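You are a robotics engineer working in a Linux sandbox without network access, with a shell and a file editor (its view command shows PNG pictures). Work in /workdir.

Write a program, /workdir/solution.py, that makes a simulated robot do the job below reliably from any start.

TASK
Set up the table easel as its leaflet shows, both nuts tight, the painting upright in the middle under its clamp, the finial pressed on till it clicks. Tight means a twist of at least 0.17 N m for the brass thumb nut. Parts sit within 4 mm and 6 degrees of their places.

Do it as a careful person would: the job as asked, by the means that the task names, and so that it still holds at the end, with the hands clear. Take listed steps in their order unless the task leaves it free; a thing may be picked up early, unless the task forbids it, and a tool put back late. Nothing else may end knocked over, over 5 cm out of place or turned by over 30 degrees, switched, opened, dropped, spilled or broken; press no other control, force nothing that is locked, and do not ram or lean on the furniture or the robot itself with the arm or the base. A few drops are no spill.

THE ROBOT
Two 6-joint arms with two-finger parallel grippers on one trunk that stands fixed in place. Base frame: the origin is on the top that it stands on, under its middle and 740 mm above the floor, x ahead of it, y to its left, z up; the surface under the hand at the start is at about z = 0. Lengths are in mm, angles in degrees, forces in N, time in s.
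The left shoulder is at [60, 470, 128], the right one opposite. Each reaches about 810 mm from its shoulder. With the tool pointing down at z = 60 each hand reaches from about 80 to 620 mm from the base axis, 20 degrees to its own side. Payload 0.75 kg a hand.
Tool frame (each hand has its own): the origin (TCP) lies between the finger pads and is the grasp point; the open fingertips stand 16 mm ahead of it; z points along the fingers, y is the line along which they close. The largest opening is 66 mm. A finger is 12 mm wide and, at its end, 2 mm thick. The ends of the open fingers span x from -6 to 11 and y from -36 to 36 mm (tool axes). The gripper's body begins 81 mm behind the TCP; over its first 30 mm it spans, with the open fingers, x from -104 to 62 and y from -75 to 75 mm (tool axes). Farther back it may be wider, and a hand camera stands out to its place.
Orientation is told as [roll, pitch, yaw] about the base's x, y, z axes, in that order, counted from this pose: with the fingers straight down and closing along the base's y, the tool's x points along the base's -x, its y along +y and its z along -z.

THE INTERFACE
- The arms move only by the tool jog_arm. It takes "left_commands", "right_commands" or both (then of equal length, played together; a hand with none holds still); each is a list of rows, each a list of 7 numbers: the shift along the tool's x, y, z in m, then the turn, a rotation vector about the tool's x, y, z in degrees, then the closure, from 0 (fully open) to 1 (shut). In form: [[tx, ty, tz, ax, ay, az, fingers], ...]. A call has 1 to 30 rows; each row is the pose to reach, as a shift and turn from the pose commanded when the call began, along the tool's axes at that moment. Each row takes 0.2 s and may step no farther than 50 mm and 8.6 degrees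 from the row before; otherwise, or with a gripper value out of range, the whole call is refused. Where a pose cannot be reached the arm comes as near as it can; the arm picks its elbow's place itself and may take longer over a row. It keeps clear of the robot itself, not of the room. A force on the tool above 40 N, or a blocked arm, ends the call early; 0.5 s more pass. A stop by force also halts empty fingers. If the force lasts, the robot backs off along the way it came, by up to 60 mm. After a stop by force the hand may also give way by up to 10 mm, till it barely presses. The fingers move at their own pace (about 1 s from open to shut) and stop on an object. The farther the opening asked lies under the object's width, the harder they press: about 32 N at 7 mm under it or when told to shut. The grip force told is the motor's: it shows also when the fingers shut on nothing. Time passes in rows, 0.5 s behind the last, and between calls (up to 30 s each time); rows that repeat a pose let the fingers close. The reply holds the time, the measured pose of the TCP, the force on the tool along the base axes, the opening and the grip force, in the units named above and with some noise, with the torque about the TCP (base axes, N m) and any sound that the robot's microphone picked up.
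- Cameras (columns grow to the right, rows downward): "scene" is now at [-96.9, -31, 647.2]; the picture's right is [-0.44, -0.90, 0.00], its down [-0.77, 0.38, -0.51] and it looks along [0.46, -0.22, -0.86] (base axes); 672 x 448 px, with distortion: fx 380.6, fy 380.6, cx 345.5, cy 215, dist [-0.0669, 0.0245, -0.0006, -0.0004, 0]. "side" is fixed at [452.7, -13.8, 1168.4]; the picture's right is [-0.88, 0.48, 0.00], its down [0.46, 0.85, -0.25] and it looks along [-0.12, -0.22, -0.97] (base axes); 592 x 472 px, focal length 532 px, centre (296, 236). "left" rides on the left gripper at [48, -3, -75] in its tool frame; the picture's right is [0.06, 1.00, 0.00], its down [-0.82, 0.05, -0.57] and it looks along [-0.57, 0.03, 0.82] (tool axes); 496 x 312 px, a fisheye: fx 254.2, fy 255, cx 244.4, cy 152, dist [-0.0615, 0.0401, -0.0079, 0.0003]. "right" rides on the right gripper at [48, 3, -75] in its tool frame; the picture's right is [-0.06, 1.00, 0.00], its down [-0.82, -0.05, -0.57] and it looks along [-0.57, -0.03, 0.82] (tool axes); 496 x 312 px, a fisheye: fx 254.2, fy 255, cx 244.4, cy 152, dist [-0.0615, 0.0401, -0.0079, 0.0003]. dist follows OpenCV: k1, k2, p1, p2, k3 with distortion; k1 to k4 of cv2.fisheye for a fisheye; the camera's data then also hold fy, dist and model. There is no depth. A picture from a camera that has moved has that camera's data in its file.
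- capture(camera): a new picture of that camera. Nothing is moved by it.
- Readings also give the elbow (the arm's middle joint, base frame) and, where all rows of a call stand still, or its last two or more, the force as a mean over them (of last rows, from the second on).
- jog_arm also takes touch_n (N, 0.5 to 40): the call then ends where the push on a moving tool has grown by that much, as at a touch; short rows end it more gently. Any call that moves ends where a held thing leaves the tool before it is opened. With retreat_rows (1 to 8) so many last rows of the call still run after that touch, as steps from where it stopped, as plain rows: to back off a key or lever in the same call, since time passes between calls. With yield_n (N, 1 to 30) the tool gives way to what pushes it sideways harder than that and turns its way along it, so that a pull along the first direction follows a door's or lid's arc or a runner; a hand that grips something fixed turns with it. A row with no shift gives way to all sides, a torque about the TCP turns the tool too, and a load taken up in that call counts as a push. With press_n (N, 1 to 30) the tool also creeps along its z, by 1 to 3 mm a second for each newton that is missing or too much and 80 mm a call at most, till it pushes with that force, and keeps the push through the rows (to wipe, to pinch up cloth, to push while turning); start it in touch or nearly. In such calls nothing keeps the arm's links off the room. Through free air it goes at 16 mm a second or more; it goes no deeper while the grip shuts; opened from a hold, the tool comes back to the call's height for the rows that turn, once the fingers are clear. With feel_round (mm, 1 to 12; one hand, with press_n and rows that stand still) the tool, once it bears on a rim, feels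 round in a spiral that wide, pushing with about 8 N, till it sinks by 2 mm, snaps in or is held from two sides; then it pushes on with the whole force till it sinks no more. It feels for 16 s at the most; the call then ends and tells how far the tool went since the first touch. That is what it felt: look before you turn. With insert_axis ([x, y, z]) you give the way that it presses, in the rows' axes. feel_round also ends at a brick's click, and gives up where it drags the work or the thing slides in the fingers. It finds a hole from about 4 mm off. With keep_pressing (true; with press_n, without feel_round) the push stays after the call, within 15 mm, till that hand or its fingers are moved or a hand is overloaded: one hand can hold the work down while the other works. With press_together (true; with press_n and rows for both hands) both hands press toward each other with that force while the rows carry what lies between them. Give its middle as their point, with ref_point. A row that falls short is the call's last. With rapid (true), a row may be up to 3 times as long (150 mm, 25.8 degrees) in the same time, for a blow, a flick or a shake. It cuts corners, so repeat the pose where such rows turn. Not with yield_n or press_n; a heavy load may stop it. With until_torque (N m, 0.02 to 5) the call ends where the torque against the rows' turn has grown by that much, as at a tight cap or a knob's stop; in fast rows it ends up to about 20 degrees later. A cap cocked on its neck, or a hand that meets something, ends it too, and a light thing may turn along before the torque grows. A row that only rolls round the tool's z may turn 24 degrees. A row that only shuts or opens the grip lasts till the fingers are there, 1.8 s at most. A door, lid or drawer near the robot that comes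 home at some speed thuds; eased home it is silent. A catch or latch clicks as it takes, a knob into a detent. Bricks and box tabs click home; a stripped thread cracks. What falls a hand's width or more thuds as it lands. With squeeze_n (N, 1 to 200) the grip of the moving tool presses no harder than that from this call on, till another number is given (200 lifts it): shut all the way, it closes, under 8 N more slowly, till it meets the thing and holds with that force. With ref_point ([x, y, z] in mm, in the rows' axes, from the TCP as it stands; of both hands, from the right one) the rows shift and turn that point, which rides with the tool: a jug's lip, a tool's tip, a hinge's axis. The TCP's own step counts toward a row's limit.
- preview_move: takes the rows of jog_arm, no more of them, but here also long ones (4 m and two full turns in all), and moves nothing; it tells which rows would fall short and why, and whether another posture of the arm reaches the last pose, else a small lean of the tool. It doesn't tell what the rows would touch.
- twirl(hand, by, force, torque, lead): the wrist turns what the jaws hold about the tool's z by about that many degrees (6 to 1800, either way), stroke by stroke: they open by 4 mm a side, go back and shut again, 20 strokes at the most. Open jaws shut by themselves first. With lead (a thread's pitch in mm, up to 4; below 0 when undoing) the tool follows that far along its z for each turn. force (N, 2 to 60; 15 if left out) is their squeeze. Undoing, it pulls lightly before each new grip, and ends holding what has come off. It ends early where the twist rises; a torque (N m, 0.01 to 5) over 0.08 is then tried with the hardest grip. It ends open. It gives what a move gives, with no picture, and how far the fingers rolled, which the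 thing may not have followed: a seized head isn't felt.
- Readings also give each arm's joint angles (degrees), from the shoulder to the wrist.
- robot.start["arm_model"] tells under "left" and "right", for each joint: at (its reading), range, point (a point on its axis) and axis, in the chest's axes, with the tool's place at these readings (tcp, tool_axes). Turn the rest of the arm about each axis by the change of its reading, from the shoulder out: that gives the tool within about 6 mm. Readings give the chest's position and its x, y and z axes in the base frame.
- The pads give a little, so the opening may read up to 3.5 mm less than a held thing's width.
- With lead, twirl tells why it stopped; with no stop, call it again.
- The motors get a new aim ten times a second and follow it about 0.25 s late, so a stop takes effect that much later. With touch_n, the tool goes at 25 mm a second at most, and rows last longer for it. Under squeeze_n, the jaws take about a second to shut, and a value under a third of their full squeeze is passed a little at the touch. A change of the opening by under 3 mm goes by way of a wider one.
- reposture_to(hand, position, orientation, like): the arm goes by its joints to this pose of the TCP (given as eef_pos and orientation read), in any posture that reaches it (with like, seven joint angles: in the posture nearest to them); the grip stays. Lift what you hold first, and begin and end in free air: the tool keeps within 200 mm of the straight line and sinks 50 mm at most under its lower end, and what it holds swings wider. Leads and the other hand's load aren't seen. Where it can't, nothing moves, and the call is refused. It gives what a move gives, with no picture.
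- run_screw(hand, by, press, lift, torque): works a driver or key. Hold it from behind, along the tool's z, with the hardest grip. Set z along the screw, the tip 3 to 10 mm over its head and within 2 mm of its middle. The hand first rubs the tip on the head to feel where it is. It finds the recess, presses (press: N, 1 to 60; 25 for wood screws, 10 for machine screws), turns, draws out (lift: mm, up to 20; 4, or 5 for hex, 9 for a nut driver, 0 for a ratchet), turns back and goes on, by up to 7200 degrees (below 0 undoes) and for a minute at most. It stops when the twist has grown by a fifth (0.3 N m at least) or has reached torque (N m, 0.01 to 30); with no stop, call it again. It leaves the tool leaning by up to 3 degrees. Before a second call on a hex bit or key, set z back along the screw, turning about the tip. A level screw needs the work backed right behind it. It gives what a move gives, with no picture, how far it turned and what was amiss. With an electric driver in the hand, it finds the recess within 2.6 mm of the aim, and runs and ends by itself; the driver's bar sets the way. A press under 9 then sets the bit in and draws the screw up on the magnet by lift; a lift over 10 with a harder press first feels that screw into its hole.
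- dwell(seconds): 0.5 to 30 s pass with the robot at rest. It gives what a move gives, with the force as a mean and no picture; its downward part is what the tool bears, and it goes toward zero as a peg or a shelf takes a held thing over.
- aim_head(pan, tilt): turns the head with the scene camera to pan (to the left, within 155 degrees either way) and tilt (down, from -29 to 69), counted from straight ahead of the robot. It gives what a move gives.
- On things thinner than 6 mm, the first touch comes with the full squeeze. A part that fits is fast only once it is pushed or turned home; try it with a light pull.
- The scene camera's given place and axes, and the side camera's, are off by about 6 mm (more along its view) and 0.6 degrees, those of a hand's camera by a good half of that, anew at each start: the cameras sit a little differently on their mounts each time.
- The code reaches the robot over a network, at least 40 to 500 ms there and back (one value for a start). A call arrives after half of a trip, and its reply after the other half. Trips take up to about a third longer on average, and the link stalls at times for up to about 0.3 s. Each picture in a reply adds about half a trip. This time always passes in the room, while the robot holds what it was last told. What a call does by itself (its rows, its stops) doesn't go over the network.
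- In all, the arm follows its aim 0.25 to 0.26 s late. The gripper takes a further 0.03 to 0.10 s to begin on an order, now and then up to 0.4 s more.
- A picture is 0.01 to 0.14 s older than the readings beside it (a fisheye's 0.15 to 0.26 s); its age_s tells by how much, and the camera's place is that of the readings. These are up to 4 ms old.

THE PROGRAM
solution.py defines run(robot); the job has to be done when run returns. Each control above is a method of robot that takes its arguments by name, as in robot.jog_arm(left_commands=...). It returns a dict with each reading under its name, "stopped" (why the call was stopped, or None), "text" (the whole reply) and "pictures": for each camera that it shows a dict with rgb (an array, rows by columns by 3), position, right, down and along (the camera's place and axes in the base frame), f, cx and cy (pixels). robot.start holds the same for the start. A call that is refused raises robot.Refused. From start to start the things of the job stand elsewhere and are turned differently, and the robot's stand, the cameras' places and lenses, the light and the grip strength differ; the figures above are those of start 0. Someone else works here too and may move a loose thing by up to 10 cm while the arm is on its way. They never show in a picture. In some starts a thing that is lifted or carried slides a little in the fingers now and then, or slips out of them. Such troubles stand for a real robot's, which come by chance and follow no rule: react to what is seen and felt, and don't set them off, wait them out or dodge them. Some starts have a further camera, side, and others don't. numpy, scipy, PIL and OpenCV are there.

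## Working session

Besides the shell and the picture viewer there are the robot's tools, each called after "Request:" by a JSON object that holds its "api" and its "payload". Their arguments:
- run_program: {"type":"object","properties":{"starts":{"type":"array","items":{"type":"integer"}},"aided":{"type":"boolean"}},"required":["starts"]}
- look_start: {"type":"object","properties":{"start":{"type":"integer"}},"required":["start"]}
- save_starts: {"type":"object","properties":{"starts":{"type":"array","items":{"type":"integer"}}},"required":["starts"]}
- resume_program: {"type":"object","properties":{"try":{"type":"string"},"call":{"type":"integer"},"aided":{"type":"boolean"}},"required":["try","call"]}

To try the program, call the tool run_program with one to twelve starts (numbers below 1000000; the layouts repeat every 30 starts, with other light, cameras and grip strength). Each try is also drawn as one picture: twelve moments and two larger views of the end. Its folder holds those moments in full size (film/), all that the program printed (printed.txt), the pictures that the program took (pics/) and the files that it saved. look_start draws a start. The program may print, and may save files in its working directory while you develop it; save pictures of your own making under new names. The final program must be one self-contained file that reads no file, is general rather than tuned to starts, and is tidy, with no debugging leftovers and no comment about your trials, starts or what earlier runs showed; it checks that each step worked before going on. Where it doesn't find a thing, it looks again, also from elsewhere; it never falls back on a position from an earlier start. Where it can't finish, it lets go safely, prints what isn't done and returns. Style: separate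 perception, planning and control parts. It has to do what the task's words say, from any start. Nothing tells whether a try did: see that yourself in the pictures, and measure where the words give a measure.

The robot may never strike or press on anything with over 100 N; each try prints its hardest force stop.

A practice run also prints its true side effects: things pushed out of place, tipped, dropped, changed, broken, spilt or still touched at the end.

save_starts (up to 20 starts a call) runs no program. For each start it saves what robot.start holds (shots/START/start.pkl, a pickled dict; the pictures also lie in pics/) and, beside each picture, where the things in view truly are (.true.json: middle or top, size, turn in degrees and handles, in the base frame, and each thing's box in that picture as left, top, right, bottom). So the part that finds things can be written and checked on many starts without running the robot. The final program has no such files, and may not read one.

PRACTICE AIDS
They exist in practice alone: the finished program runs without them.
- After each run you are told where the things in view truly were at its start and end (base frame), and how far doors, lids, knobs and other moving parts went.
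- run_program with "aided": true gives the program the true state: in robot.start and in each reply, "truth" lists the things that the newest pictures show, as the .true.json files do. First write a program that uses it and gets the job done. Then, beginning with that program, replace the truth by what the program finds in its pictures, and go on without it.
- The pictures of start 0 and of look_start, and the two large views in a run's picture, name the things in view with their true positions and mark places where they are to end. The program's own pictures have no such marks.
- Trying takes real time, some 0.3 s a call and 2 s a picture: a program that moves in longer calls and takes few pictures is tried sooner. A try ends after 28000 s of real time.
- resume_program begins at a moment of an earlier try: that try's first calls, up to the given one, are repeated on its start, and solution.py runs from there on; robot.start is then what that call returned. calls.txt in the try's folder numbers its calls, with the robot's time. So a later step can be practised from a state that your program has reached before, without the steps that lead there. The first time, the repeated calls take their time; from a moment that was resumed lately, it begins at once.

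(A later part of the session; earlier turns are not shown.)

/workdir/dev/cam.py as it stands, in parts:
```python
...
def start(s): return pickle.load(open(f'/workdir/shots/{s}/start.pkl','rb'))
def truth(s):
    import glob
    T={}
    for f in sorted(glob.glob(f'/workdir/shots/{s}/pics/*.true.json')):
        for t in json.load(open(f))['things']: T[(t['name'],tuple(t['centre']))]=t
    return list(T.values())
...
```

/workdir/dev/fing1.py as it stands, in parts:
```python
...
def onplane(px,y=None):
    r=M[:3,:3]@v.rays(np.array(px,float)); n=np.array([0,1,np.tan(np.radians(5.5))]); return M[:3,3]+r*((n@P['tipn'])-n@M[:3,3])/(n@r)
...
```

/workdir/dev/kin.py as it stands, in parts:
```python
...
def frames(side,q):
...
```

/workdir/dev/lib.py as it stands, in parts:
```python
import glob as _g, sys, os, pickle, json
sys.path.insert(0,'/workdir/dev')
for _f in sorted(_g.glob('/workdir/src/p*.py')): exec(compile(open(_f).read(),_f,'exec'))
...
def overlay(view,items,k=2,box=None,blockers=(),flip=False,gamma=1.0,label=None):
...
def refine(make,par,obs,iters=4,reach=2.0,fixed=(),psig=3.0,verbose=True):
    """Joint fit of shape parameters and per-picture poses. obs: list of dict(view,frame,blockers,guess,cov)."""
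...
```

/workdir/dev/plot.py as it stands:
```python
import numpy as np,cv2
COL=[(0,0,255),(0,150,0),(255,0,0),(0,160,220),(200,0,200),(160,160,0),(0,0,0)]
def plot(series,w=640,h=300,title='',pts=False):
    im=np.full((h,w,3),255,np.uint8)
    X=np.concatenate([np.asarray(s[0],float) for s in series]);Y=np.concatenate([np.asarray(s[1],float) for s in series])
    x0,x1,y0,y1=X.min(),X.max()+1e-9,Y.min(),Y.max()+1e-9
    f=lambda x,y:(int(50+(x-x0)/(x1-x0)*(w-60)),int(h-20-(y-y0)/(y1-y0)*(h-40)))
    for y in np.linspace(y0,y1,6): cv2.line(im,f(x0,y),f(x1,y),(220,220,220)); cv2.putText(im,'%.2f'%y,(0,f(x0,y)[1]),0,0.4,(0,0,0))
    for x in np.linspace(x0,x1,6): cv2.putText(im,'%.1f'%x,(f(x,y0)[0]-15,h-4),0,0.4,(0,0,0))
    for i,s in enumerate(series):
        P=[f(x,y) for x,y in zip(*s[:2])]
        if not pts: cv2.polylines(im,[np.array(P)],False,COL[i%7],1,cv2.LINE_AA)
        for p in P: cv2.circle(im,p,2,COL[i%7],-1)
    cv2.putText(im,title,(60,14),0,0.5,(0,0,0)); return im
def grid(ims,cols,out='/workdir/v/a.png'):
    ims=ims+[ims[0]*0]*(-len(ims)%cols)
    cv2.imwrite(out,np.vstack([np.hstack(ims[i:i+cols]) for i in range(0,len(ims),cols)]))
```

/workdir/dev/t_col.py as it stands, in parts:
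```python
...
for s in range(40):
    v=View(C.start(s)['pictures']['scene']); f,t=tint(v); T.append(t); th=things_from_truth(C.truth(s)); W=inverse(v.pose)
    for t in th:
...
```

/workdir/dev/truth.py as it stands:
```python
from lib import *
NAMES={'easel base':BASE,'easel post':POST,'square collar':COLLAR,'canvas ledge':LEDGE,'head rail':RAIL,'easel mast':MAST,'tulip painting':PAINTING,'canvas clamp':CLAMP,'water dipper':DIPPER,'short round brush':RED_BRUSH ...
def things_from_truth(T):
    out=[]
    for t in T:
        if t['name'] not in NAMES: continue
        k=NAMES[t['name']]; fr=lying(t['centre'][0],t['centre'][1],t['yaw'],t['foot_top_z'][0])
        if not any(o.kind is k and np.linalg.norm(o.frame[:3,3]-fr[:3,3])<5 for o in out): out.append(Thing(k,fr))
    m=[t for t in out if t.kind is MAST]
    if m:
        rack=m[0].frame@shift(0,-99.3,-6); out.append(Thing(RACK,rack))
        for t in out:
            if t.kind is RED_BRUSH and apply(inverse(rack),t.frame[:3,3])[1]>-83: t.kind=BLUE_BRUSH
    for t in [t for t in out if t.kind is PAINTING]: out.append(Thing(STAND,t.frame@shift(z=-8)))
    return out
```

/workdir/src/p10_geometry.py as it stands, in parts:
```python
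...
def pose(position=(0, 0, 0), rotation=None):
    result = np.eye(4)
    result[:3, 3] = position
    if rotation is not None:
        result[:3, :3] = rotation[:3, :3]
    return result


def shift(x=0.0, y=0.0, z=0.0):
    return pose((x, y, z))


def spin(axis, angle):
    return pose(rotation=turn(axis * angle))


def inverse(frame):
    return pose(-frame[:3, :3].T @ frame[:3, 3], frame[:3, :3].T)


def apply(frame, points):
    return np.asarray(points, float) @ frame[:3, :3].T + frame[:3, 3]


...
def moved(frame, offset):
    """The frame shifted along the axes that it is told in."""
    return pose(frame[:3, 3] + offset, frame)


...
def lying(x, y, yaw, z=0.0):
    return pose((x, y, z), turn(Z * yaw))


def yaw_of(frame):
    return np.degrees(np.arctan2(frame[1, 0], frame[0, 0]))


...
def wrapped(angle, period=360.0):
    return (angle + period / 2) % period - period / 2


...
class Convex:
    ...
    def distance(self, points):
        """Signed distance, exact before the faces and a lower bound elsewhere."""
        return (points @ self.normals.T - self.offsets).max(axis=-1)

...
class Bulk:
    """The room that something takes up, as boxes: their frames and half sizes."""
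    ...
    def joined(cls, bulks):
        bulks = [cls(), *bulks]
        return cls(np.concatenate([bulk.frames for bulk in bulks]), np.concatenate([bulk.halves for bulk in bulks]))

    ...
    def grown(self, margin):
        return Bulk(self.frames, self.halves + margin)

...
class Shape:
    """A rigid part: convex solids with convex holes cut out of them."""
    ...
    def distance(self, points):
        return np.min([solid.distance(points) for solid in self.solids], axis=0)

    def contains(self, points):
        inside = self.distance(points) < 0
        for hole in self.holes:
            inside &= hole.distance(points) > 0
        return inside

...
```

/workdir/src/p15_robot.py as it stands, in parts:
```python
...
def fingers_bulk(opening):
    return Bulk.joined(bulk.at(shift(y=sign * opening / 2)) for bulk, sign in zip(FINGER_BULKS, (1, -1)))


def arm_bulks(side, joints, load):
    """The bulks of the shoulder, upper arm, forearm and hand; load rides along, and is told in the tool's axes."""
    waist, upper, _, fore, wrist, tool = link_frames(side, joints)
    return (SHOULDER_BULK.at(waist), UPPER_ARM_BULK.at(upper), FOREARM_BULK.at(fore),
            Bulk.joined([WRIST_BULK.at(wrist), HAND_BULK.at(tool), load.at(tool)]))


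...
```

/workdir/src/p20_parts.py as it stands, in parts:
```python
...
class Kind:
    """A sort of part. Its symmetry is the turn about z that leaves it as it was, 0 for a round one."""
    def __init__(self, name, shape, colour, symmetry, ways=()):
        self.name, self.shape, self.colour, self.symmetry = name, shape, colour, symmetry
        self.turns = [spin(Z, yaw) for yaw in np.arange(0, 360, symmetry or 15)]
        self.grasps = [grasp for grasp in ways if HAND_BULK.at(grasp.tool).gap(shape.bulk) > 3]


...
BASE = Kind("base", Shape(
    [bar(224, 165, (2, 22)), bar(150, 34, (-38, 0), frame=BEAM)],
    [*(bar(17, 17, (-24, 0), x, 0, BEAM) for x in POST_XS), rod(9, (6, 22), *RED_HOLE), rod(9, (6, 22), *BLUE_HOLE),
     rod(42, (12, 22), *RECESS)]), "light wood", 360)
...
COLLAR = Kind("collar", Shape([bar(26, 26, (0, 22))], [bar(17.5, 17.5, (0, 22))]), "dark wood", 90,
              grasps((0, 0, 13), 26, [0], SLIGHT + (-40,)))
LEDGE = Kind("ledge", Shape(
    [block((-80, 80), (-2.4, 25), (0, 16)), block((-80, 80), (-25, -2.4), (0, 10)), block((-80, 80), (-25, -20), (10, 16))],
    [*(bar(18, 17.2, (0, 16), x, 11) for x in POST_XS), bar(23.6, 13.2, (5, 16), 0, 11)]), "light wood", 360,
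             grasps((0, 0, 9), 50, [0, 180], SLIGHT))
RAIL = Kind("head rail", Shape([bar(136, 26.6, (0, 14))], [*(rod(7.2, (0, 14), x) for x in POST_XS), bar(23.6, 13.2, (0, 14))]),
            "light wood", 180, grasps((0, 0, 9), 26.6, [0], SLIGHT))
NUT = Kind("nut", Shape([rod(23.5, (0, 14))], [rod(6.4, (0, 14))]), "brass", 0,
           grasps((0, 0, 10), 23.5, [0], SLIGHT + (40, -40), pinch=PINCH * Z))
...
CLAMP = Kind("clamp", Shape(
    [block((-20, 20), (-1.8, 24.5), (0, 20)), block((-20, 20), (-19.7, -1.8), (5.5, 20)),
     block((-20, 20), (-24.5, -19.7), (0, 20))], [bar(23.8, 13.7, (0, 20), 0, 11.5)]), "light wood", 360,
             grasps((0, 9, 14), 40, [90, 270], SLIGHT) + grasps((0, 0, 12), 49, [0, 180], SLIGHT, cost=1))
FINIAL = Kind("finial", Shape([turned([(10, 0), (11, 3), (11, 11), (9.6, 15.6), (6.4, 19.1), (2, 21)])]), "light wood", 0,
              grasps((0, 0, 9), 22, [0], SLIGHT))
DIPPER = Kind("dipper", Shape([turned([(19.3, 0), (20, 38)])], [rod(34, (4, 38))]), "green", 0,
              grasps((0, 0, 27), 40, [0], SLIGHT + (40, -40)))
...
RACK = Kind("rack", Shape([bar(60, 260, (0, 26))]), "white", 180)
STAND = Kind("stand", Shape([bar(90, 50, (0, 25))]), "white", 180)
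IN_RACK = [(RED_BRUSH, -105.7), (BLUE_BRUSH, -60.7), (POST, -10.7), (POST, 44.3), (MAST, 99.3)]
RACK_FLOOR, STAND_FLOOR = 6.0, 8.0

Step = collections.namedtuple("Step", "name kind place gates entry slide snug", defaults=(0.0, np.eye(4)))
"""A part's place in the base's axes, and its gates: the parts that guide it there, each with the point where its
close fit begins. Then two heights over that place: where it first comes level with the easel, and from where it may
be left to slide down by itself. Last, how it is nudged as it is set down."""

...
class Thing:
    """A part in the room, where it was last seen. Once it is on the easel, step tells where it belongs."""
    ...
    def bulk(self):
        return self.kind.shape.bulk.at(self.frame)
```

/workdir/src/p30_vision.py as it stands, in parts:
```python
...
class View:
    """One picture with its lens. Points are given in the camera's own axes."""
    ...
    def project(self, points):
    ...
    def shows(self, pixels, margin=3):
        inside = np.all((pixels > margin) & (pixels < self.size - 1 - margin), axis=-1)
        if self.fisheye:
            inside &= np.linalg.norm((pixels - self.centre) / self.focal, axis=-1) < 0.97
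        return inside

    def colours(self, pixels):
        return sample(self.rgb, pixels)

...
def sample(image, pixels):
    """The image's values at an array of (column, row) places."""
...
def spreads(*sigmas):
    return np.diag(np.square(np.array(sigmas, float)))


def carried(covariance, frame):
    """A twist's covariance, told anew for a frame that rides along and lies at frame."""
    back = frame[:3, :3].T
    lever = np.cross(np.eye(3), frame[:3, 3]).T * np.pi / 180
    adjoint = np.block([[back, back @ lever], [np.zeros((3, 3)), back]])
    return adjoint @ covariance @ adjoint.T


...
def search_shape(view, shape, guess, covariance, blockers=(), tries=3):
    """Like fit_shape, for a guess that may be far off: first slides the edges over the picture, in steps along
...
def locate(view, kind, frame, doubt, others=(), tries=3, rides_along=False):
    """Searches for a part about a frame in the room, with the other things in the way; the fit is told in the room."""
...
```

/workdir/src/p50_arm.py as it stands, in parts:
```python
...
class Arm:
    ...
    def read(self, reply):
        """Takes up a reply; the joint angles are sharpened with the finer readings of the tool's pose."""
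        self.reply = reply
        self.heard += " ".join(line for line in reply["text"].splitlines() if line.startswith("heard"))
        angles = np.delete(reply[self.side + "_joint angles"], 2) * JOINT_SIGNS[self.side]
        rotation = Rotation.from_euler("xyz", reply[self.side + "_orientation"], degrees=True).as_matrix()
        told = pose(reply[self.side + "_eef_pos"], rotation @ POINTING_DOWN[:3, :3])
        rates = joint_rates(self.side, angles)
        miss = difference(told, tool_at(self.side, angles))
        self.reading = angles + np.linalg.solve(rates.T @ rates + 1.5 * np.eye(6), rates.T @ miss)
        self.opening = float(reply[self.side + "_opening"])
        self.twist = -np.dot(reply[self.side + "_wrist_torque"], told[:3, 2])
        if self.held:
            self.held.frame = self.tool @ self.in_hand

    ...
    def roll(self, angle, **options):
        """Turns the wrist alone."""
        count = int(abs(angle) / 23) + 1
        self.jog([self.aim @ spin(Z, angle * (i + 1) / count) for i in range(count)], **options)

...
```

View /workdir/v/a.png

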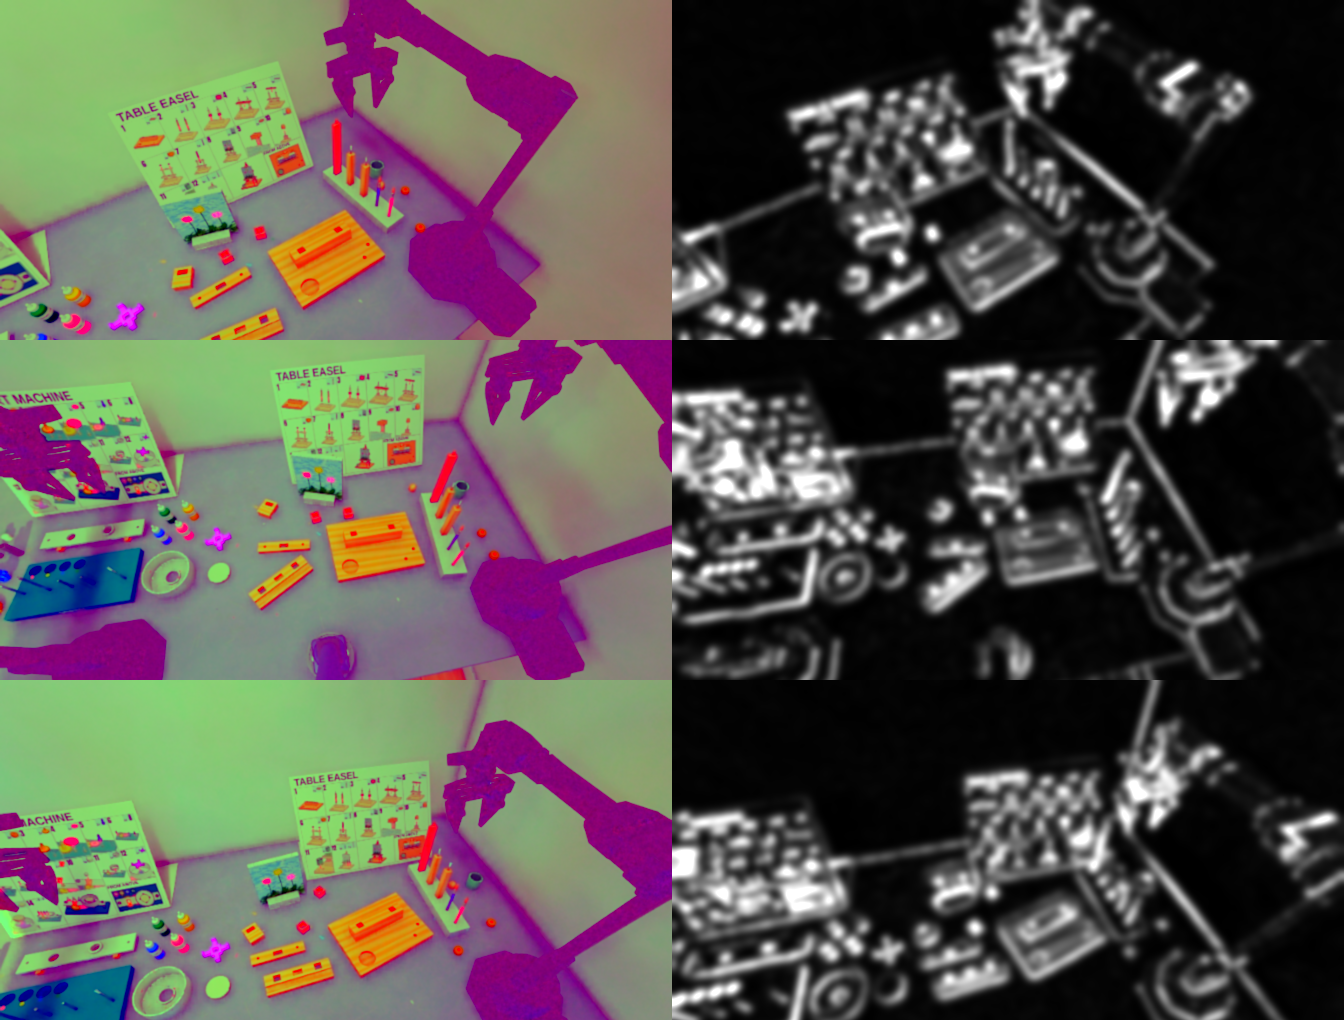

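```bash
cd /workdir; cat > src/p32_find.py <<'E'
# ----------------------------------------------------------------------------
# Perception: finding things anywhere in a picture, by colour and outline
# ----------------------------------------------------------------------------
TABLE = np.array([(-20.0, 620.0), (-660.0, 280.0)])
COLOURS = {"light wood": ((0.09, 0.36), (-0.56, -0.15), (-0.85, 2)), "dark wood": ((0.12, 0.7), (-0.6, -0.04), (-2.6, -0.35)),
           "brass": ((0.03, 0.4), (-3, -0.48), (-1.6, 2)), "green": ((-0.4, -0.055), (-0.3, -0.04), (-1.3, 0.3)),
           "painted": ((-1, -0.035), (-1.5, 0.2), (-1.2, 2)), "white": ((-0.05, 0.08), (-0.15, 0.03), (0.09, 2)),
           "red": ((0.28, 3), (-0.22, 0.3), (-2, 2)), "blue": ((-2, 0.04), (0.09, 3), (-2, 2))}
"""The ranges of log(red / green), log(blue / green) and log(green), counted from the table's grey."""

Find = collections.namedtuple("Find", "merit frame")


def table_grid(spacing, limits=TABLE):
    xs, ys = np.meshgrid(*(np.arange(low, high, spacing) for low, high in limits))
    return np.c_[xs.ravel(), ys.ravel(), np.zeros(xs.size)]


@functools.cache
def probes(kind):
    """Points well within a part for each of its colours, and points that span its outline."""
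    chance, inner = np.random.default_rng(0), collections.defaultdict(list)
    for solid, colour in zip(kind.shape.solids, kind.colours):
        points = apply(solid.frame, chance.uniform(*solid.bounds, size=(400, 3)))
        depth = min(1.5, np.ptp(solid.bounds, axis=0).min() / 4)
        points = points[(solid.distance(points) < -depth) & kind.shape.contains(points)]
        inner[colour].extend(points[:int(np.ptp(solid.bounds, axis=0).prod() ** (1 / 3) * 3) + 1])
    hull = kind.shape.points[ConvexHull(kind.shape.points).vertices]
    return ({colour: chance.permutation(points)[:48] for colour, points in inner.items()}, chance.permutation(hull)[:32])


class Finder:
    """Looks for things in a view, apart from what is known to show in it."""

    def __init__(self, view, known, hiding=Bulk()):
        self.view, self.to_camera, self.known, self.maps = view, inverse(view.pose), [], {}
        self.free = view.shows(np.dstack(np.meshgrid(*map(np.arange, view.size))), 1).astype(np.float32)
        for shape, frame in view.blockers:
            self.cover(shape.bulk.at(view.pose @ frame))
        self.cover(hiding)
        for thing in known:
            self.add(thing)
        red, green, blue = np.moveaxis(np.log(cv2.GaussianBlur(view.rgb, (0, 0), 0.7) + 8), 2, 0)
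        tones = np.dstack([red - green, blue - green, green])
        pixels = self.pixels(table_grid(12))
        table = sample(tones, pixels[view.shows(pixels)])
        table = table[(table[:, 2] > np.log(70)) & (np.abs(table[:, :2]).max(axis=1) < 0.18)]
        self.tones = tones - (np.median(table, axis=0) if len(table) else np.float32([0, 0, 4.9]))

    def pixels(self, points):
        return self.view.project(apply(self.to_camera, points))

    def cover(self, bulk):
        corners = np.array(list(itertools.product(np.linspace(-1, 1, 3), repeat=3)))
        for frame, half in zip(bulk.frames, bulk.halves):
            pixels = self.pixels(apply(frame, corners * half))
            if self.view.shows(pixels).any():
                outline = cv2.convexHull(np.clip(pixels, -2000, 2000).round().astype(np.int32))
                cv2.fillConvexPoly(self.free, outline, 0.0)

    def add(self, thing):
        self.known.append(thing)
        self.cover(thing.bulk.grown(2))

    def likeness(self, colour):
        """A map of how much each pixel has the colour (0 to 1)."""
        if colour not in self.maps and colour == "printed":
            paper = cv2.morphologyEx(self.tones[..., 2], cv2.MORPH_CLOSE, np.ones((9, 9)))
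            ink = cv2.GaussianBlur(np.minimum(paper - self.tones[..., 2], 0.3), (0, 0), 3)
            ink = cv2.morphologyEx(ink, cv2.MORPH_CLOSE, np.ones((15, 15)))
            self.maps[colour] = np.clip(np.minimum(ink / 0.04 - 0.5, paper / 0.08), 0, 1)
        if colour not in self.maps:
            low, high = np.float32(COLOURS[colour]).T
            within = np.minimum(self.tones - low, high - self.tones) / np.float32([0.04, 0.06, 0.12])
            self.maps[colour] = np.clip(within.min(axis=2) + 0.5, 0, 1)
        return self.maps[colour]

    def share(self, colour, pixels):
        """For rows of pixels, how much of the free ones have the colour, and how much of them is free."""
        free = sample(self.free, pixels)
        return (sample(self.likeness(colour), pixels) * free).sum(axis=1) / (free.sum(axis=1) + 1), free.mean(axis=1)

    def colour_merits(self, kind, frame, shifts):
        """For shifts of a frame: how much more a part there would have its colour within its outline than round it."""
        inner, hull = probes(kind)
        merits = np.zeros(len(shifts))
        for colour, points in inner.items():
            share, free = self.share(colour, self.pixels(shifts[:, None] + apply(frame, points)))
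            merits += share * np.minimum(2 * free, 0.7 + 0.3 * free) / len(inner)
        likely = np.flatnonzero(merits > 0.25)
        if len(likely):
            angles = np.arange(16) * np.pi / 8
            ways = np.c_[np.cos(angles), np.sin(angles)]
            pixels = self.pixels(shifts[likely, None] + apply(frame, hull))
            rim = np.take_along_axis(pixels, (pixels @ ways.T).argmax(axis=1)[..., None], axis=1) + 3.5 * ways
            rim = np.concatenate([rim + share * (np.roll(rim, 1, axis=1) - rim) for share in (0.2, 0.5, 0.8)], axis=1)
            merits[likely] -= 0.8 * self.share(kind.colours[0], rim)[0]
        return merits

    def guesses(self, kind, rest, limits):
        """Frames of a part that rests on the table, by colour alone, the best first."""
        size = np.ptp(apply(rest, kind.shape.points)[:, :2], axis=0)
        spots = table_grid(2 + min(size.prod() ** 0.5 / 12, 10), limits)
        rest = moved(rest, -apply(rest, kind.shape.centre) * (1, 1, 0))
        colour, points = next(iter(probes(kind)[0].items()))
        near = cv2.blur(self.likeness(colour) * self.free, (9, 9))
        spots = spots[sample(near, self.pixels(spots + apply(rest, points.mean(axis=0)))) > 0.04]
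        is_upright = abs(rest[2, 2]) > 0.9
        period = (kind.symmetry or 1) if is_upright else 360
        found = []
        for yaw in np.arange(0, period, 15 if size.max() < 60 else 7.5) if len(spots) else ():
            frame = spin(Z, yaw) @ rest
            merits = self.colour_merits(kind, frame, spots)
            found += [Find(merits[index], moved(frame, spots[index])) for index in np.argsort(-merits)[:60]]
        return sorted((find for find in found if find.merit > 0.2), key=lambda find: -find.merit)

    def verified(self, kind, frame):
        """The fit of a part's edges about a frame, with the merit of edges and colour together."""
        fit = locate(self.view, kind, frame, lying_doubt(frame, 5, 5), self.known, rides_along=True)
        return Find(min(fit.share, fit.count / 16) + self.colour_merits(kind, fit.frame, np.zeros((1, 3)))[0], fit.frame)

    def find(self, kind, rests, limits=TABLE):
        """The best fit of a part in one of its resting poses."""
        tried, best = [], Find(0.0, None)
        for rest in rests:
            count = len(tried)
            for guess in self.guesses(kind, rest, limits):
                if len(tried) >= count + 4 or guess.merit + 1.15 < best.merit:
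                    break
                if not any(is_alike(kind, guess.frame, other) for other in tried):
                    tried.append(guess.frame)
                    best = max(best, self.verified(kind, guess.frame), key=lambda find: find.merit)
        return best


def lying_doubt(frame, across, yaw):
    """The covariance of a part that rests on the table in whatever pose, told in its own axes."""
    return carried(spreads(across, across, 0.3, 0.2, 0.2, yaw), pose(rotation=frame))


def is_alike(kind, frame, other):
    """Whether a part would show about the same at two frames."""
    away = np.linalg.norm(apply(frame, kind.shape.centre) - apply(other, kind.shape.centre))
    return away < 8 + kind.shape.radius / 5 and any(np.trace(frame[:3, :3].T @ (other @ like)[:3, :3]) > 2.7
                                                    for like in kind.turns)


def find_side_wall(finder):
    """The bulk of the wall at the robot's right, from the shaded line where it meets the table."""
    lines = list(itertools.product(np.arange(-720.0, -550, 2), np.arange(-6, 6.1, 0.5)))
    along = np.linspace(-200, 300, 60)[:, None] * X
    points = np.array([apply(lying(250, y, yaw), along) for y, yaw in lines])
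    table, wall = (finder.pixels(points + aside * Y) for aside in (7, -7))
    free = sample(finder.free, table) * sample(finder.free, wall)
    steps = np.minimum(np.abs(sample(finder.tones, table) - sample(finder.tones, wall)).sum(axis=2), 0.3)
    y, yaw = lines[np.argmax((steps * free).sum(axis=1) / (free.sum(axis=1) + 10))]
    return Bulk.of([(-900, 700), (-300, 8), (0, 1200)]).at(lying(250, y, yaw))
E
python3 - <<'E'
import re
p='/workdir/src/p20_parts.py'; s=open(p).read()
s=s.replace('''        self.name, self.shape, self.colour, self.symmetry = name, shape, colour, symmetry
''','''        self.name, self.shape, self.symmetry = name, shape, symmetry
        self.colours = [colour] * len(shape.solids) if isinstance(colour, str) else colour
''')
s=s.replace('''RACK_FLOOR, STAND_FLOOR = 6.0, 8.0
''','''RACK_FLOOR, STAND_FLOOR = 6.0, 8.0
FULL_RACK = Kind("rack", Shape([*RACK.shape.solids, bar(16, 16, (26, 135), 0, -10.7), bar(16, 16, (26, 135), 0, 44.3),
                                bar(22, 12, (26, 196), 0, 99.3)]), ["white", "light wood", "light wood", "dark wood"], 360)
FULL_STAND = Kind("painting", Shape([bar(130, 14, (8, 158)), *STAND.shape.solids]), ["painted", "white"], 180)
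LEAFLET = Kind("leaflet", Shape([bar(420, 3, (0, 297), frame=shift(z=6) @ spin(X, -30))]), "printed", 360)
''')
open(p,'w').write(s)
E
cat > dev/t_find.py <<'E'
import sys,time; sys.path.insert(0,'/workdir/dev')
from lib import *
from truth import things_from_truth
ims=[]
for s in map(int,sys.argv[1:]):
    st=C.start(s); v=View(st['pictures']['scene']); T=things_from_truth(C.truth(s)); t0=time.time()
    arms=Bulk.joined([b for side in SIDES for b in arm_bulks(side,np.delete(st[side+'_joint angles'],2)*JOINT_SIGNS[side],fingers_bulk(66))])
    F=Finder(v,[],arms); out=[]
    for k,n in ((BASE,1),(FULL_RACK,1),(FULL_STAND,1),(LEAFLET,1),(LEDGE,1),(RAIL,1),(CLAMP,1),(DIPPER,1),(COLLAR,2),(NUT,2),(FINIAL,1)):
        for _ in range(n):
            f=F.find(k,[np.eye(4)])
            if f.frame is None: out.append(k.name[:3]+':-'); continue
            kk={FULL_RACK:RACK,FULL_STAND:STAND}.get(k,k)
            e=min(((np.linalg.norm((t.frame-f.frame)[:2,3]),wrapped(yaw_of(f.frame)-yaw_of(t.frame),k.symmetry or 1e-3)) for t in T if t.kind is kk),default=(0,yaw_of(f.frame)))
            out.append('%s%.1f%s'%(k.name[:3],f.merit,'(%d,%d)'%e if e[0]>16 or abs(e[1])>8 else ''))
            if f.merit>0.7: F.add(Thing(k,f.frame))
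    w=find_side_wall(F)
    print(s,*out,'wall %d'%apply(w.frames[0],[100,154,0])[1],'%.0fs'%(time.time()-t0),flush=True)
    ims.append(overlay(v,[(t.kind.shape,inverse(v.pose)@t.frame) for t in F.known],k=2,box=(100,20,500,340)))
if len(ims)>=2: cv2.imwrite('/workdir/v/a.png',np.vstack(ims[:2]))
E
python3 dev/t_find.py 1 13 7 22
```

```text
1 bas1.8 rac1.8 pai1.3 lea0.9(0,30) led1.9 hea1.9 cla1.9 dip1.7 col1.8 col1.7(11,9) nut1.8 nut1.7 fin1.5 wall -642 8s
13 bas1.9 rac1.7 pai1.4(18,0) lea1.2(0,94) led1.9 hea1.9 cla1.8(17,-2) dip1.6 col1.8 col1.8 nut1.8 nut1.7 fin2.0 wall -598 7s
7 bas1.8 rac1.7 pai1.5 lea1.2(0,-83) led1.8 hea1.9 cla1.8 dip1.6 col1.7 col1.6(11,14) nut1.8 nut1.6 fin1.8 wall -650 8s
22 bas1.8 rac1.6 pai1.5 lea1.6(0,-91) led1.9 hea1.9 cla1.8 dip1.7 col1.8 col1.7(4,-12) nut1.9 nut1.9 fin1.8 wall -650 8s
```

View /workdir/v/a.png

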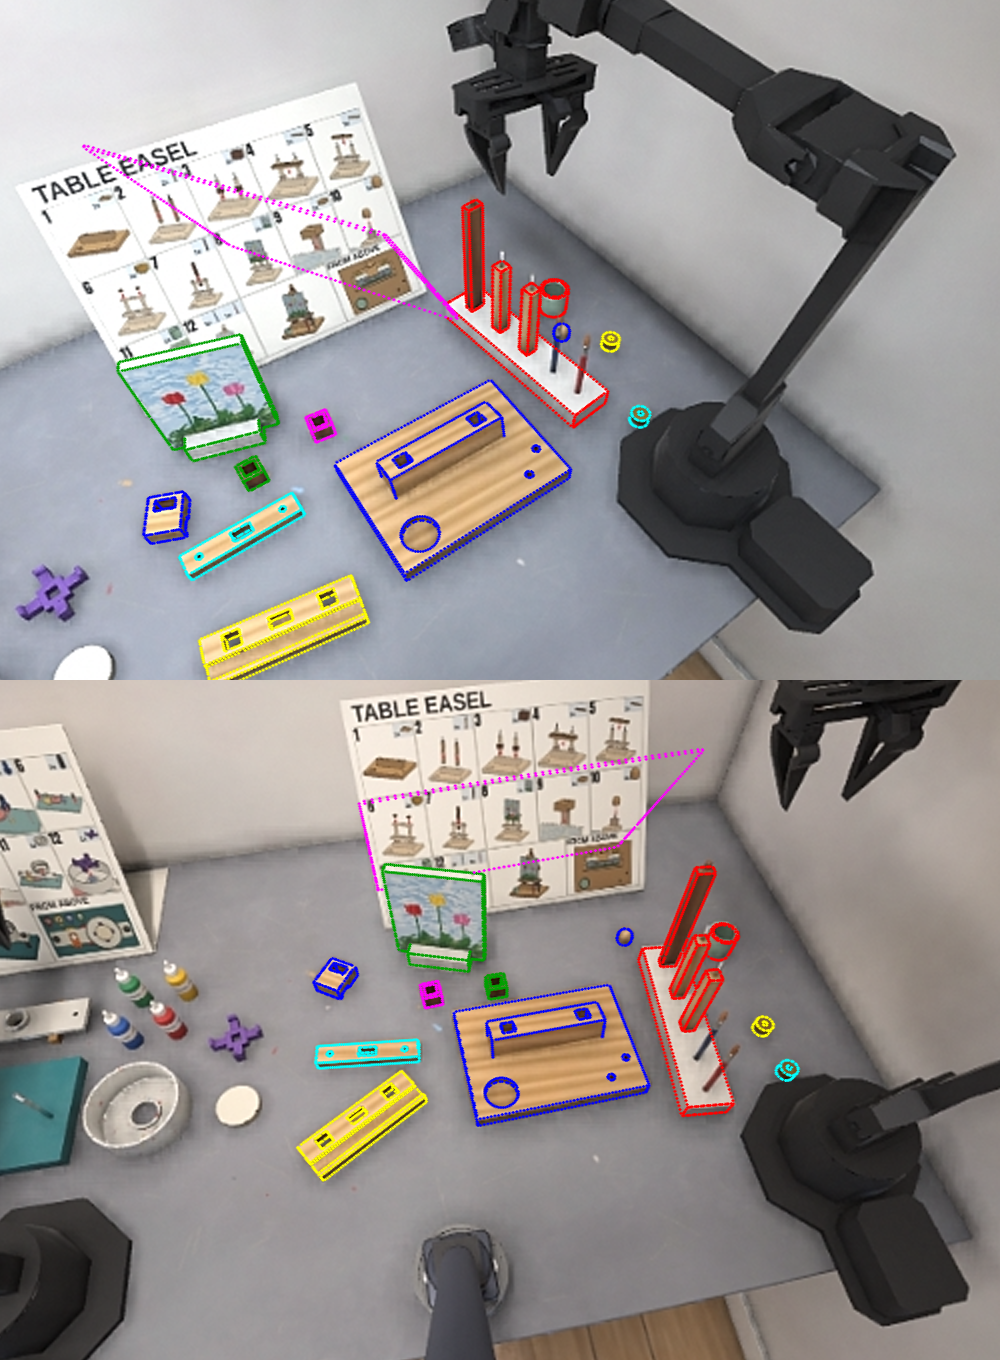

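```bash
cd /workdir; python3 - <<'E'
p='/workdir/src/p32_find.py'; s=open(p).read()
a=s.index('    def guesses('); b=s.index('def lying_doubt')
s=s[:a]+'''    def guesses(self, kind, rests, limits):
        """Frames of a part that rests on the table in one of some poses, by colour alone, the best first."""
        colour, points = next(iter(probes(kind)[0].items()))
        near, found = cv2.blur(self.likeness(colour) * self.free, (9, 9)), []
        grid = table_grid(2 + min(np.prod(np.sort(kind.shape.high - kind.shape.low)[:2]) ** 0.5 / 8, 10), limits)
        pixels = functools.cache(lambda height: self.pixels(grid + height * Z))
        for rest in rests:
            middle = apply(rest, points.mean(axis=0))
            spots = grid[sample(near, pixels(round(middle[2]))) > 0.04] - middle * (1, 1, 0)
            merits = self.colour_merits(kind, rest, spots)
            found += [Find(merits[index], moved(rest, spots[index])) for index in np.argsort(-merits)[:60]]
        return sorted((find for find in found if find.merit > 0.2), key=lambda find: -find.merit)

    def verified(self, kind, frame):
        """The fit of a part's edges about a frame, with the merit of edges and colour together."""
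        fit = locate(self.view, kind, frame, lying_doubt(frame, 5, 5), self.known, rides_along=True)
        return Find(min(fit.share, fit.count / 16) + self.colour_merits(kind, fit.frame, np.zeros((1, 3)))[0], fit.frame)

    def find(self, kind, rests, limits=TABLE):
        """The best fit of a part in one of its resting poses."""
        tried, best = [], Find(0.0, None)
        for guess in self.guesses(kind, rests, limits):
            if len(tried) > 4 + len(rests) / 12 or guess.merit + 1.15 < best.merit:
                break
            if not any(is_alike(kind, guess.frame, other) for other in tried):
                tried.append(guess.frame)
                best = max(best, self.verified(kind, guess.frame), key=lambda find: find.merit)
        return best


def upright_poses(kind):
    return [spin(Z, yaw) for yaw in np.arange(0, kind.symmetry or 1, 15 if kind.shape.radius < 40 else 7.5)]


'''+s[b:]
open(p,'w').write(s)
p='/workdir/dev/t_find.py'; s=open(p).read()
s=s.replace("F.find(k,[np.eye(4)])","F.find(k,upright_poses(k)) if k is not LEAFLET else F.find(k,[spin(Z,y) for y in range(-120,-59,5)],[(450,720),(-500,150)])")
s=s.replace("'(%d,%d)'%e if e[0]>16 or abs(e[1])>8 else ''","'(%d,%d,%d)'%(*f.frame[:2,3],e[1]) if k is LEAFLET else '(%d,%d)'%e if e[0]>22 or abs(e[1])>14 else ''")
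s=s.replace("out.append('%s%.1f%s'","(f.merit<1.5 or e[0]>22 or abs(e[1])>14) and out.append('%s%.1f%s'")
open(p,'w').write(s)
p='/workdir/src/p30_vision.py'; s=open(p).read()
open(p,'w').write(s)
E
(python3 dev/t_find.py $(seq 20 39) > /tmp/b.txt; ) & python3 dev/t_find.py 1 13 0 $(seq 2 12) $(seq 14 19); cp v/a.png v/b.png; wait; cat /tmp/b.txt
```

```text
1 pai1.3 lea1.6(553,-156,-91) wall -642 10s
13 pai1.4 lea1.5(563,-166,-88) wall -598 10s
0 pai1.4 lea1.2(505,-379,-79) wall -660 9s
2 pai1.4 lea1.8(529,-186,-88) dip1.5 wall -644 9s
3 rac1.2 pai1.3 lea1.1(504,-279,-91) dip1.4 wall -636 10s
4 rac1.4 lea1.2(525,-316,-82) dip:- wall -646 10s
5 pai1.3 lea1.3(532,-260,-91) wall -644 9s
6 pai1.4 lea1.6(515,-292,-88) wall -636 10s
7 lea1.1(544,-353,-60) col1.6(11,14) wall -650 11s
8 pai0.8(395,78) lea1.1(533,-261,-91) dip0.9(526,0) fin1.5 wall -640 10s
9 pai1.4 lea1.3(527,-331,-88) fin1.1(744,0) wall -650 10s
10 pai1.4 lea1.1(542,-279,-91) dip1.3 wall -598 10s
11 pai1.5 lea1.3(507,-281,-95) wall -628 12s
12 pai0.7(89,-86) lea1.2(534,-239,-92) dip0.8 col1.1(425,35) fin1.4 wall -636 11s
14 pai1.3 lea1.3(535,-172,-88) wall -602 9s
15 pai1.4 lea1.5(542,-234,-91) nut1.1 wall -640 9s
16 pai1.5 lea1.3(516,-295,-83) fin0.9(127,0) wall -606 10s
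17 pai1.4 lea1.3(547,-267,-90) fin0.9 wall -602 11s
18 pai1.4 lea1.0(609,-391,-86) fin1.4(201,0) wall -644 13s
19 pai1.3 lea1.3(531,-270,-89) dip1.4 wall -658 12s
20 rac1.4 pai0.7(564,2) lea1.5(514,-321,-93) wall -638 11s
21 pai1.4 lea1.0(551,-247,-79) wall -662 13s
22 pai1.5 lea1.6(540,-277,-91) wall -650 11s
23 pai1.4 lea1.4(478,-264,-87) wall -594 9s
24 pai1.4 lea1.2(477,-136,-87) fin1.3(255,0) wall -576 11s
25 lea1.6(538,-229,-92) wall -642 10s
26 pai1.4 lea1.4(539,-251,-90) fin1.0(739,0) wall -644 10s
27 rac1.4 pai1.3 lea1.2(474,-296,-92) dip1.1 wall -636 12s
28 pai1.4 lea1.2(462,-261,-90) dip1.1(33,0) wall -592 11s
29 rac1.6(24,1) pai1.2 lea1.4(469,-249,-91) dip1.7(35,0) nut1.9(26,0) nut1.8(29,0) fin1.9(24,0) wall -618 11s
30 pai1.4 lea1.4(506,-370,-80) wall -642 10s
31 pai1.5 lea1.2(545,-191,-86) dip1.6(24,0) fin1.4 wall -662 10s
32 pai1.2 lea1.1(500,-189,-79) dip1.1 col1.4(9,18) wall -632 11s
33 rac0.9 pai1.4 lea1.2(486,-289,-88) dip:- wall -644 11s
34 pai0.5(580,-49) lea1.1(505,-331,-75) dip1.3 col1.4(12,-14) wall -646 11s
35 pai1.4 lea1.4(540,-283,-83) wall -656 11s
36 pai1.4 lea1.2(504,-294,-85) col1.7(18,-14) fin1.6(25,0) wall -630 11s
37 pai1.4 lea1.4(536,-339,-82) dip1.7(25,0) wall -662 12s
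38 pai1.4 lea1.3(532,-267,-90) dip1.1 wall -642 10s
39 pai1.4 lea1.4(537,-348,-85) fin1.1(737,0) wall -656 10s
```

```bash
cd /workdir; sed -i 's/k=2,box=(100,20,500,340)))/k=2,box=around(v,inverse(v.pose),[420,-130,60],340,240)))/; s/if len(ims)>=2: .*/if len(ims) in (4,6): cv2.imwrite("\/workdir\/v\/a.png",np.vstack([np.hstack(ims[i:i+2]) for i in range(0,len(ims),2)]))/' dev/t_find.py; python3 dev/t_find.py 8 12 20 34 18 9 >/dev/null
```

```text
(no output)
```

View /workdir/v/a.png

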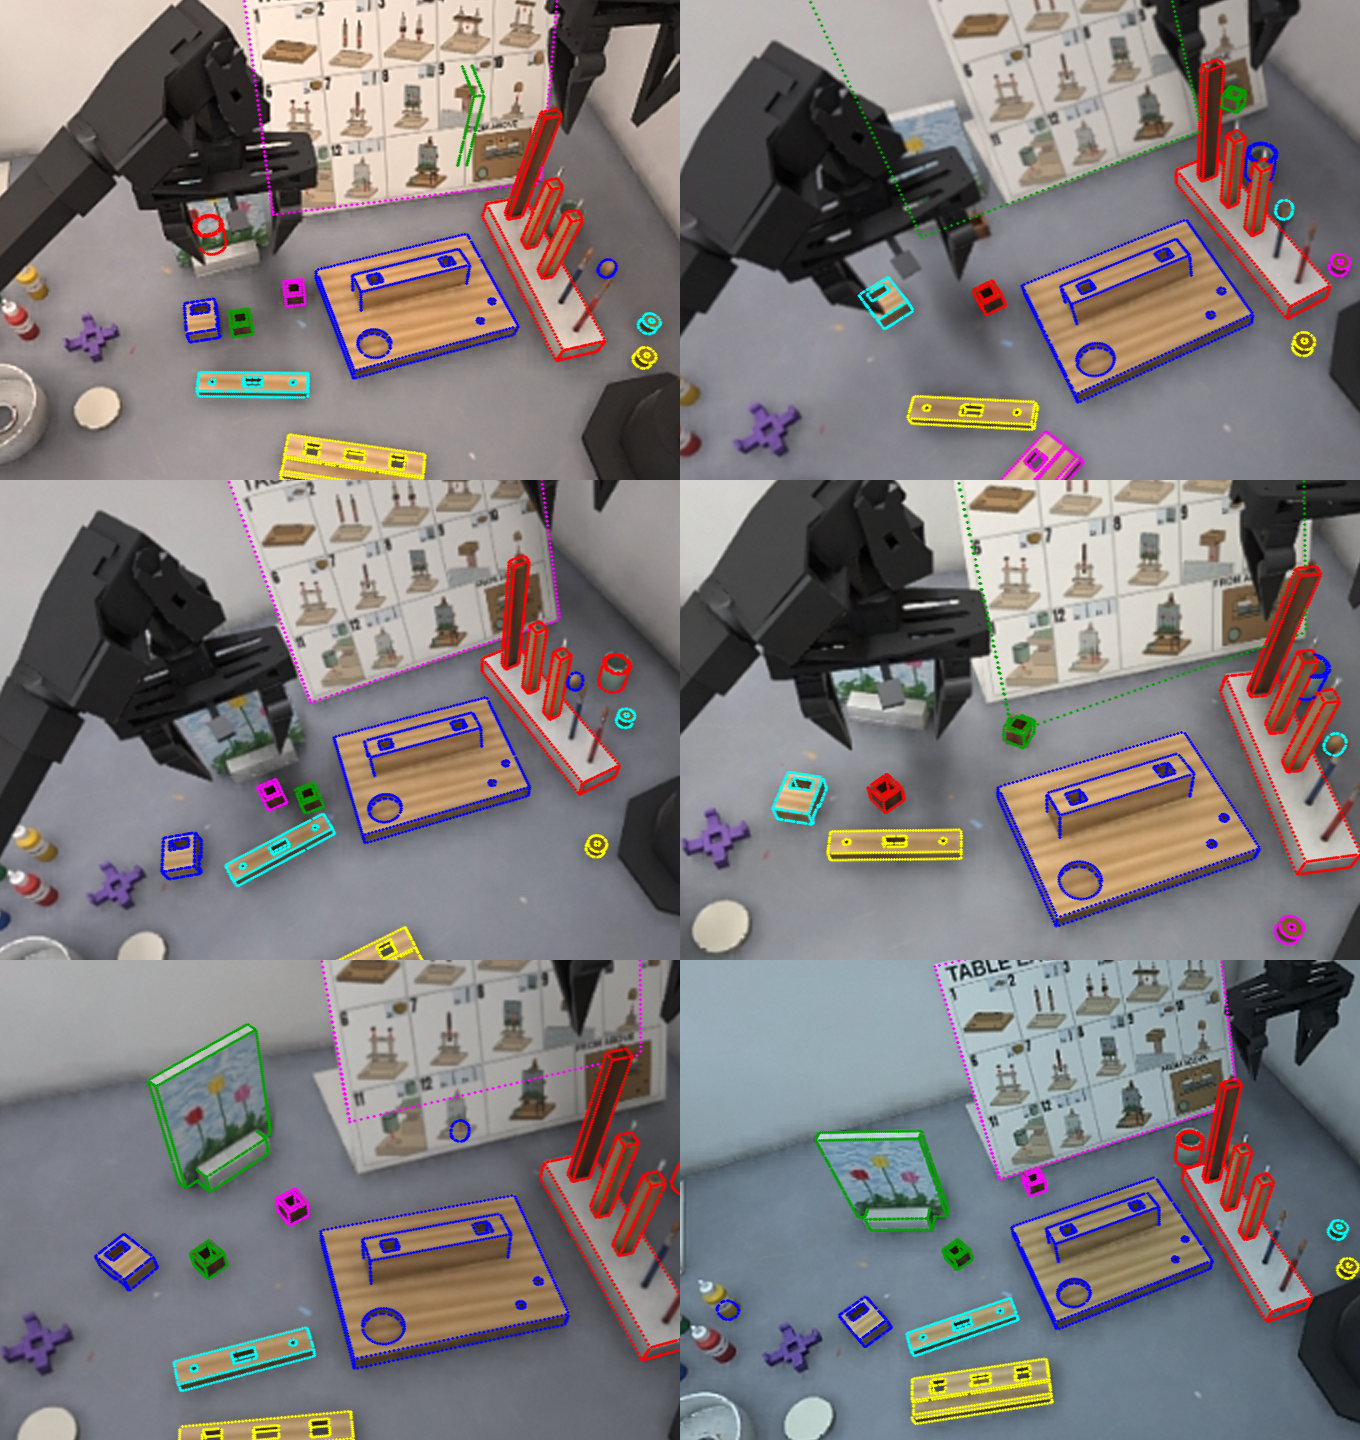

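```bash
cd /workdir; cat > /tmp/t.py <<'E'
import sys; sys.path.insert(0,'/workdir/dev')
from lib import *
G={1:(553,-156,-91),13:(563,-166,-88),2:(529,-186,-88),6:(515,-292,-88),15:(542,-234,-91),16:(516,-295,-83),22:(540,-277,-91),25:(538,-229,-92),26:(539,-251,-90),23:(478,-264,-87),9:(527,-331,-88)}
make=lambda w,h,z,lean:Shape([bar(w,3,(0,h),frame=shift(z=z)@spin(X,-lean))])
obs=[]
for s,g in G.items():
    for c in ('scene','side'):
        v=View(C.start(s)['pictures'][c]); guess=inverse(v.pose)@lying(*g); cov=spreads(14,14,.3,.2,.2,3)+carried(spreads(6,6,8,.6,.6,.6),guess)
        f=search_shape(v,LEAFLET.shape,guess,cov,(),6); print(s,c,'%.2f'%f.share,end='; ')
        if f.share>.45: obs.append(dict(view=v,frame=f.frame,guess=guess,cov=cov))
refine(make,dict(w=420,h=297,z=6,lean=30),obs,iters=5,psig=10)
print([round(o['fit'].share,2) for o in obs])
E
python3 /tmp/t.py
```

```text
1 scene 0.86; 1 side 0.96; 13 scene 0.80; 13 side 0.92; 2 scene 0.92; 2 side 0.94; 6 scene 0.87; 6 side 0.84; 15 scene 0.79; 15 side 0.93; 16 scene 0.89; 16 side 0.99; 22 scene 0.89; 22 side 0.91; 25 scene 0.82; 25 side 0.92; 26 scene 0.82; 26 side 0.84; 23 scene 0.83; 23 side 0.94; 9 scene 0.87; 9 side 0.87; w=421.93(1.75)  h=301.11(1.29)  z=1.92(4.41)  lean=30.05(0.17)
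[np.float64(0.93), np.float64(0.95), np.float64(0.82), np.float64(0.92), np.float64(0.92), np.float64(0.94), np.float64(0.88), np.float64(0.9), np.float64(0.93), np.float64(0.98), np.float64(0.89), np.float64(1.0), np.float64(0.9), np.float64(0.9), np.float64(0.83), np.float64(0.93), np.float64(0.8), np.float64(0.84), np.float64(0.84), np.float64(0.94), np.float64(0.89), np.float64(0.87)]
```

```bash
cd /workdir; cat > /tmp/t.py <<'E'
import sys; sys.path.insert(0,'/workdir/dev')
from lib import *
from truth import things_from_truth
for s in range(30):
    P=C.start(s)['pictures']; v=View(P['side']); F=Finder(v,[]); t=F.tones; out=[]
    T=things_from_truth(C.truth(s))
    for m,z in (((t[...,1]<-0.8)&(t[...,0]<0.25)&(t[...,0]>0),30),((t[...,0]>0.8)&(abs(t[...,1])<.3),30),((t[...,1]>0.4)&(t[...,0]>0.15),10)):
        n,lab,stt,cen=cv2.connectedComponentsWithStats(m.astype(np.uint8)); c=[(stt[i,4],C.onplane(P['side'],cen[i],z)[0]) for i in range(1,n)]
        c=[x for x in c if 150<x[1][1]<450 and 250<x[1][0]<560]
        out.append(max(c,key=lambda x:x[0])[1][:2].round().astype(int).tolist() if c else None)
    print(s,out,[o.frame[:2,3].astype(int).tolist() for o in T if o.kind in (CLAMP,PAINTING)])
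E
python3 /tmp/t.py
```

```text
0 [None, None, [353, 239]] [[491, -48], [427, 70]]
1 [[452, 279], [387, 290], [358, 205]] [[454, -27], [376, 73]]
2 [[445, 275], [380, 285], [351, 202]] [[453, -41], [363, 103]]
3 [[449, 278], [384, 289], [355, 205]] [[492, -15], [387, 66]]
4 [[457, 272], [394, 282], [365, 203]] [[512, 2], [392, 115]]
5 [[449, 275], [384, 285], [356, 203]] [[455, -15], [379, 107]]
6 [None, None, [359, 174]] [[467, -15], [409, 86]]
7 [[447, 276], [382, 287], [354, 202]] [[462, -3], [380, 98]]
8 [[455, 274], [391, 284], [361, 198]] [[467, 20], [355, 60]]
9 [[454, 270], [388, 279], [359, 196]] [[519, 30], [358, 113]]
10 [[452, 334], [391, 335], [358, 260]] [[520, 58], [375, 167]]
11 [None, None, [370, 207]] [[504, 23], [387, 106]]
12 [[437, 250], None, [339, 194]] [[575, -71], [453, 38]]
13 [[455, 321], [390, 331], [360, 247]] [[456, -42], [434, 115]]
14 [[461, 338], [396, 347], [365, 263]] [[464, 108], [327, 149]]
15 [None, None, [364, 199]] [[455, -102], [383, 117]]
16 [[464, 336], [399, 348], [367, 262]] [[469, 58], [380, 156]]
17 [[457, 331], None, [363, 257]] [[464, 71], [273, 155]]
18 [[448, 271], [384, 281], [358, 211]] [[566, -22], [437, 107]]
19 [None, None, [364, 216]] [[496, 48], [380, 97]]
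20 [None, [390, 294], [359, 212]] [[466, -21], [359, 120]]
21 [[447, 285], [382, 294], [354, 211]] [[473, 25], [345, 107]]
22 [[462, 280], [396, 290], [366, 206]] [[489, 15], [380, 106]]
23 [[465, 337], [400, 347], [370, 263]] [[520, 45], [413, 163]]
24 [[434, 320], [370, 329], [341, 246]] [[524, 67], [426, 138]]
25 [[443, 281], [378, 292], [346, 207]] [[468, -26], [314, -47]]
26 [None, [389, 284], [369, 214]] [[457, -7], [386, 109]]
27 [[453, 296], [386, 306], [362, 233]] [[497, -21], [379, 95]]
28 [[457, 330], [391, 340], [363, 257]] [[494, 65], [396, 164]]
29 [[449, 336], [384, 347], [353, 263]] [[490, 85], [399, 136]]
```

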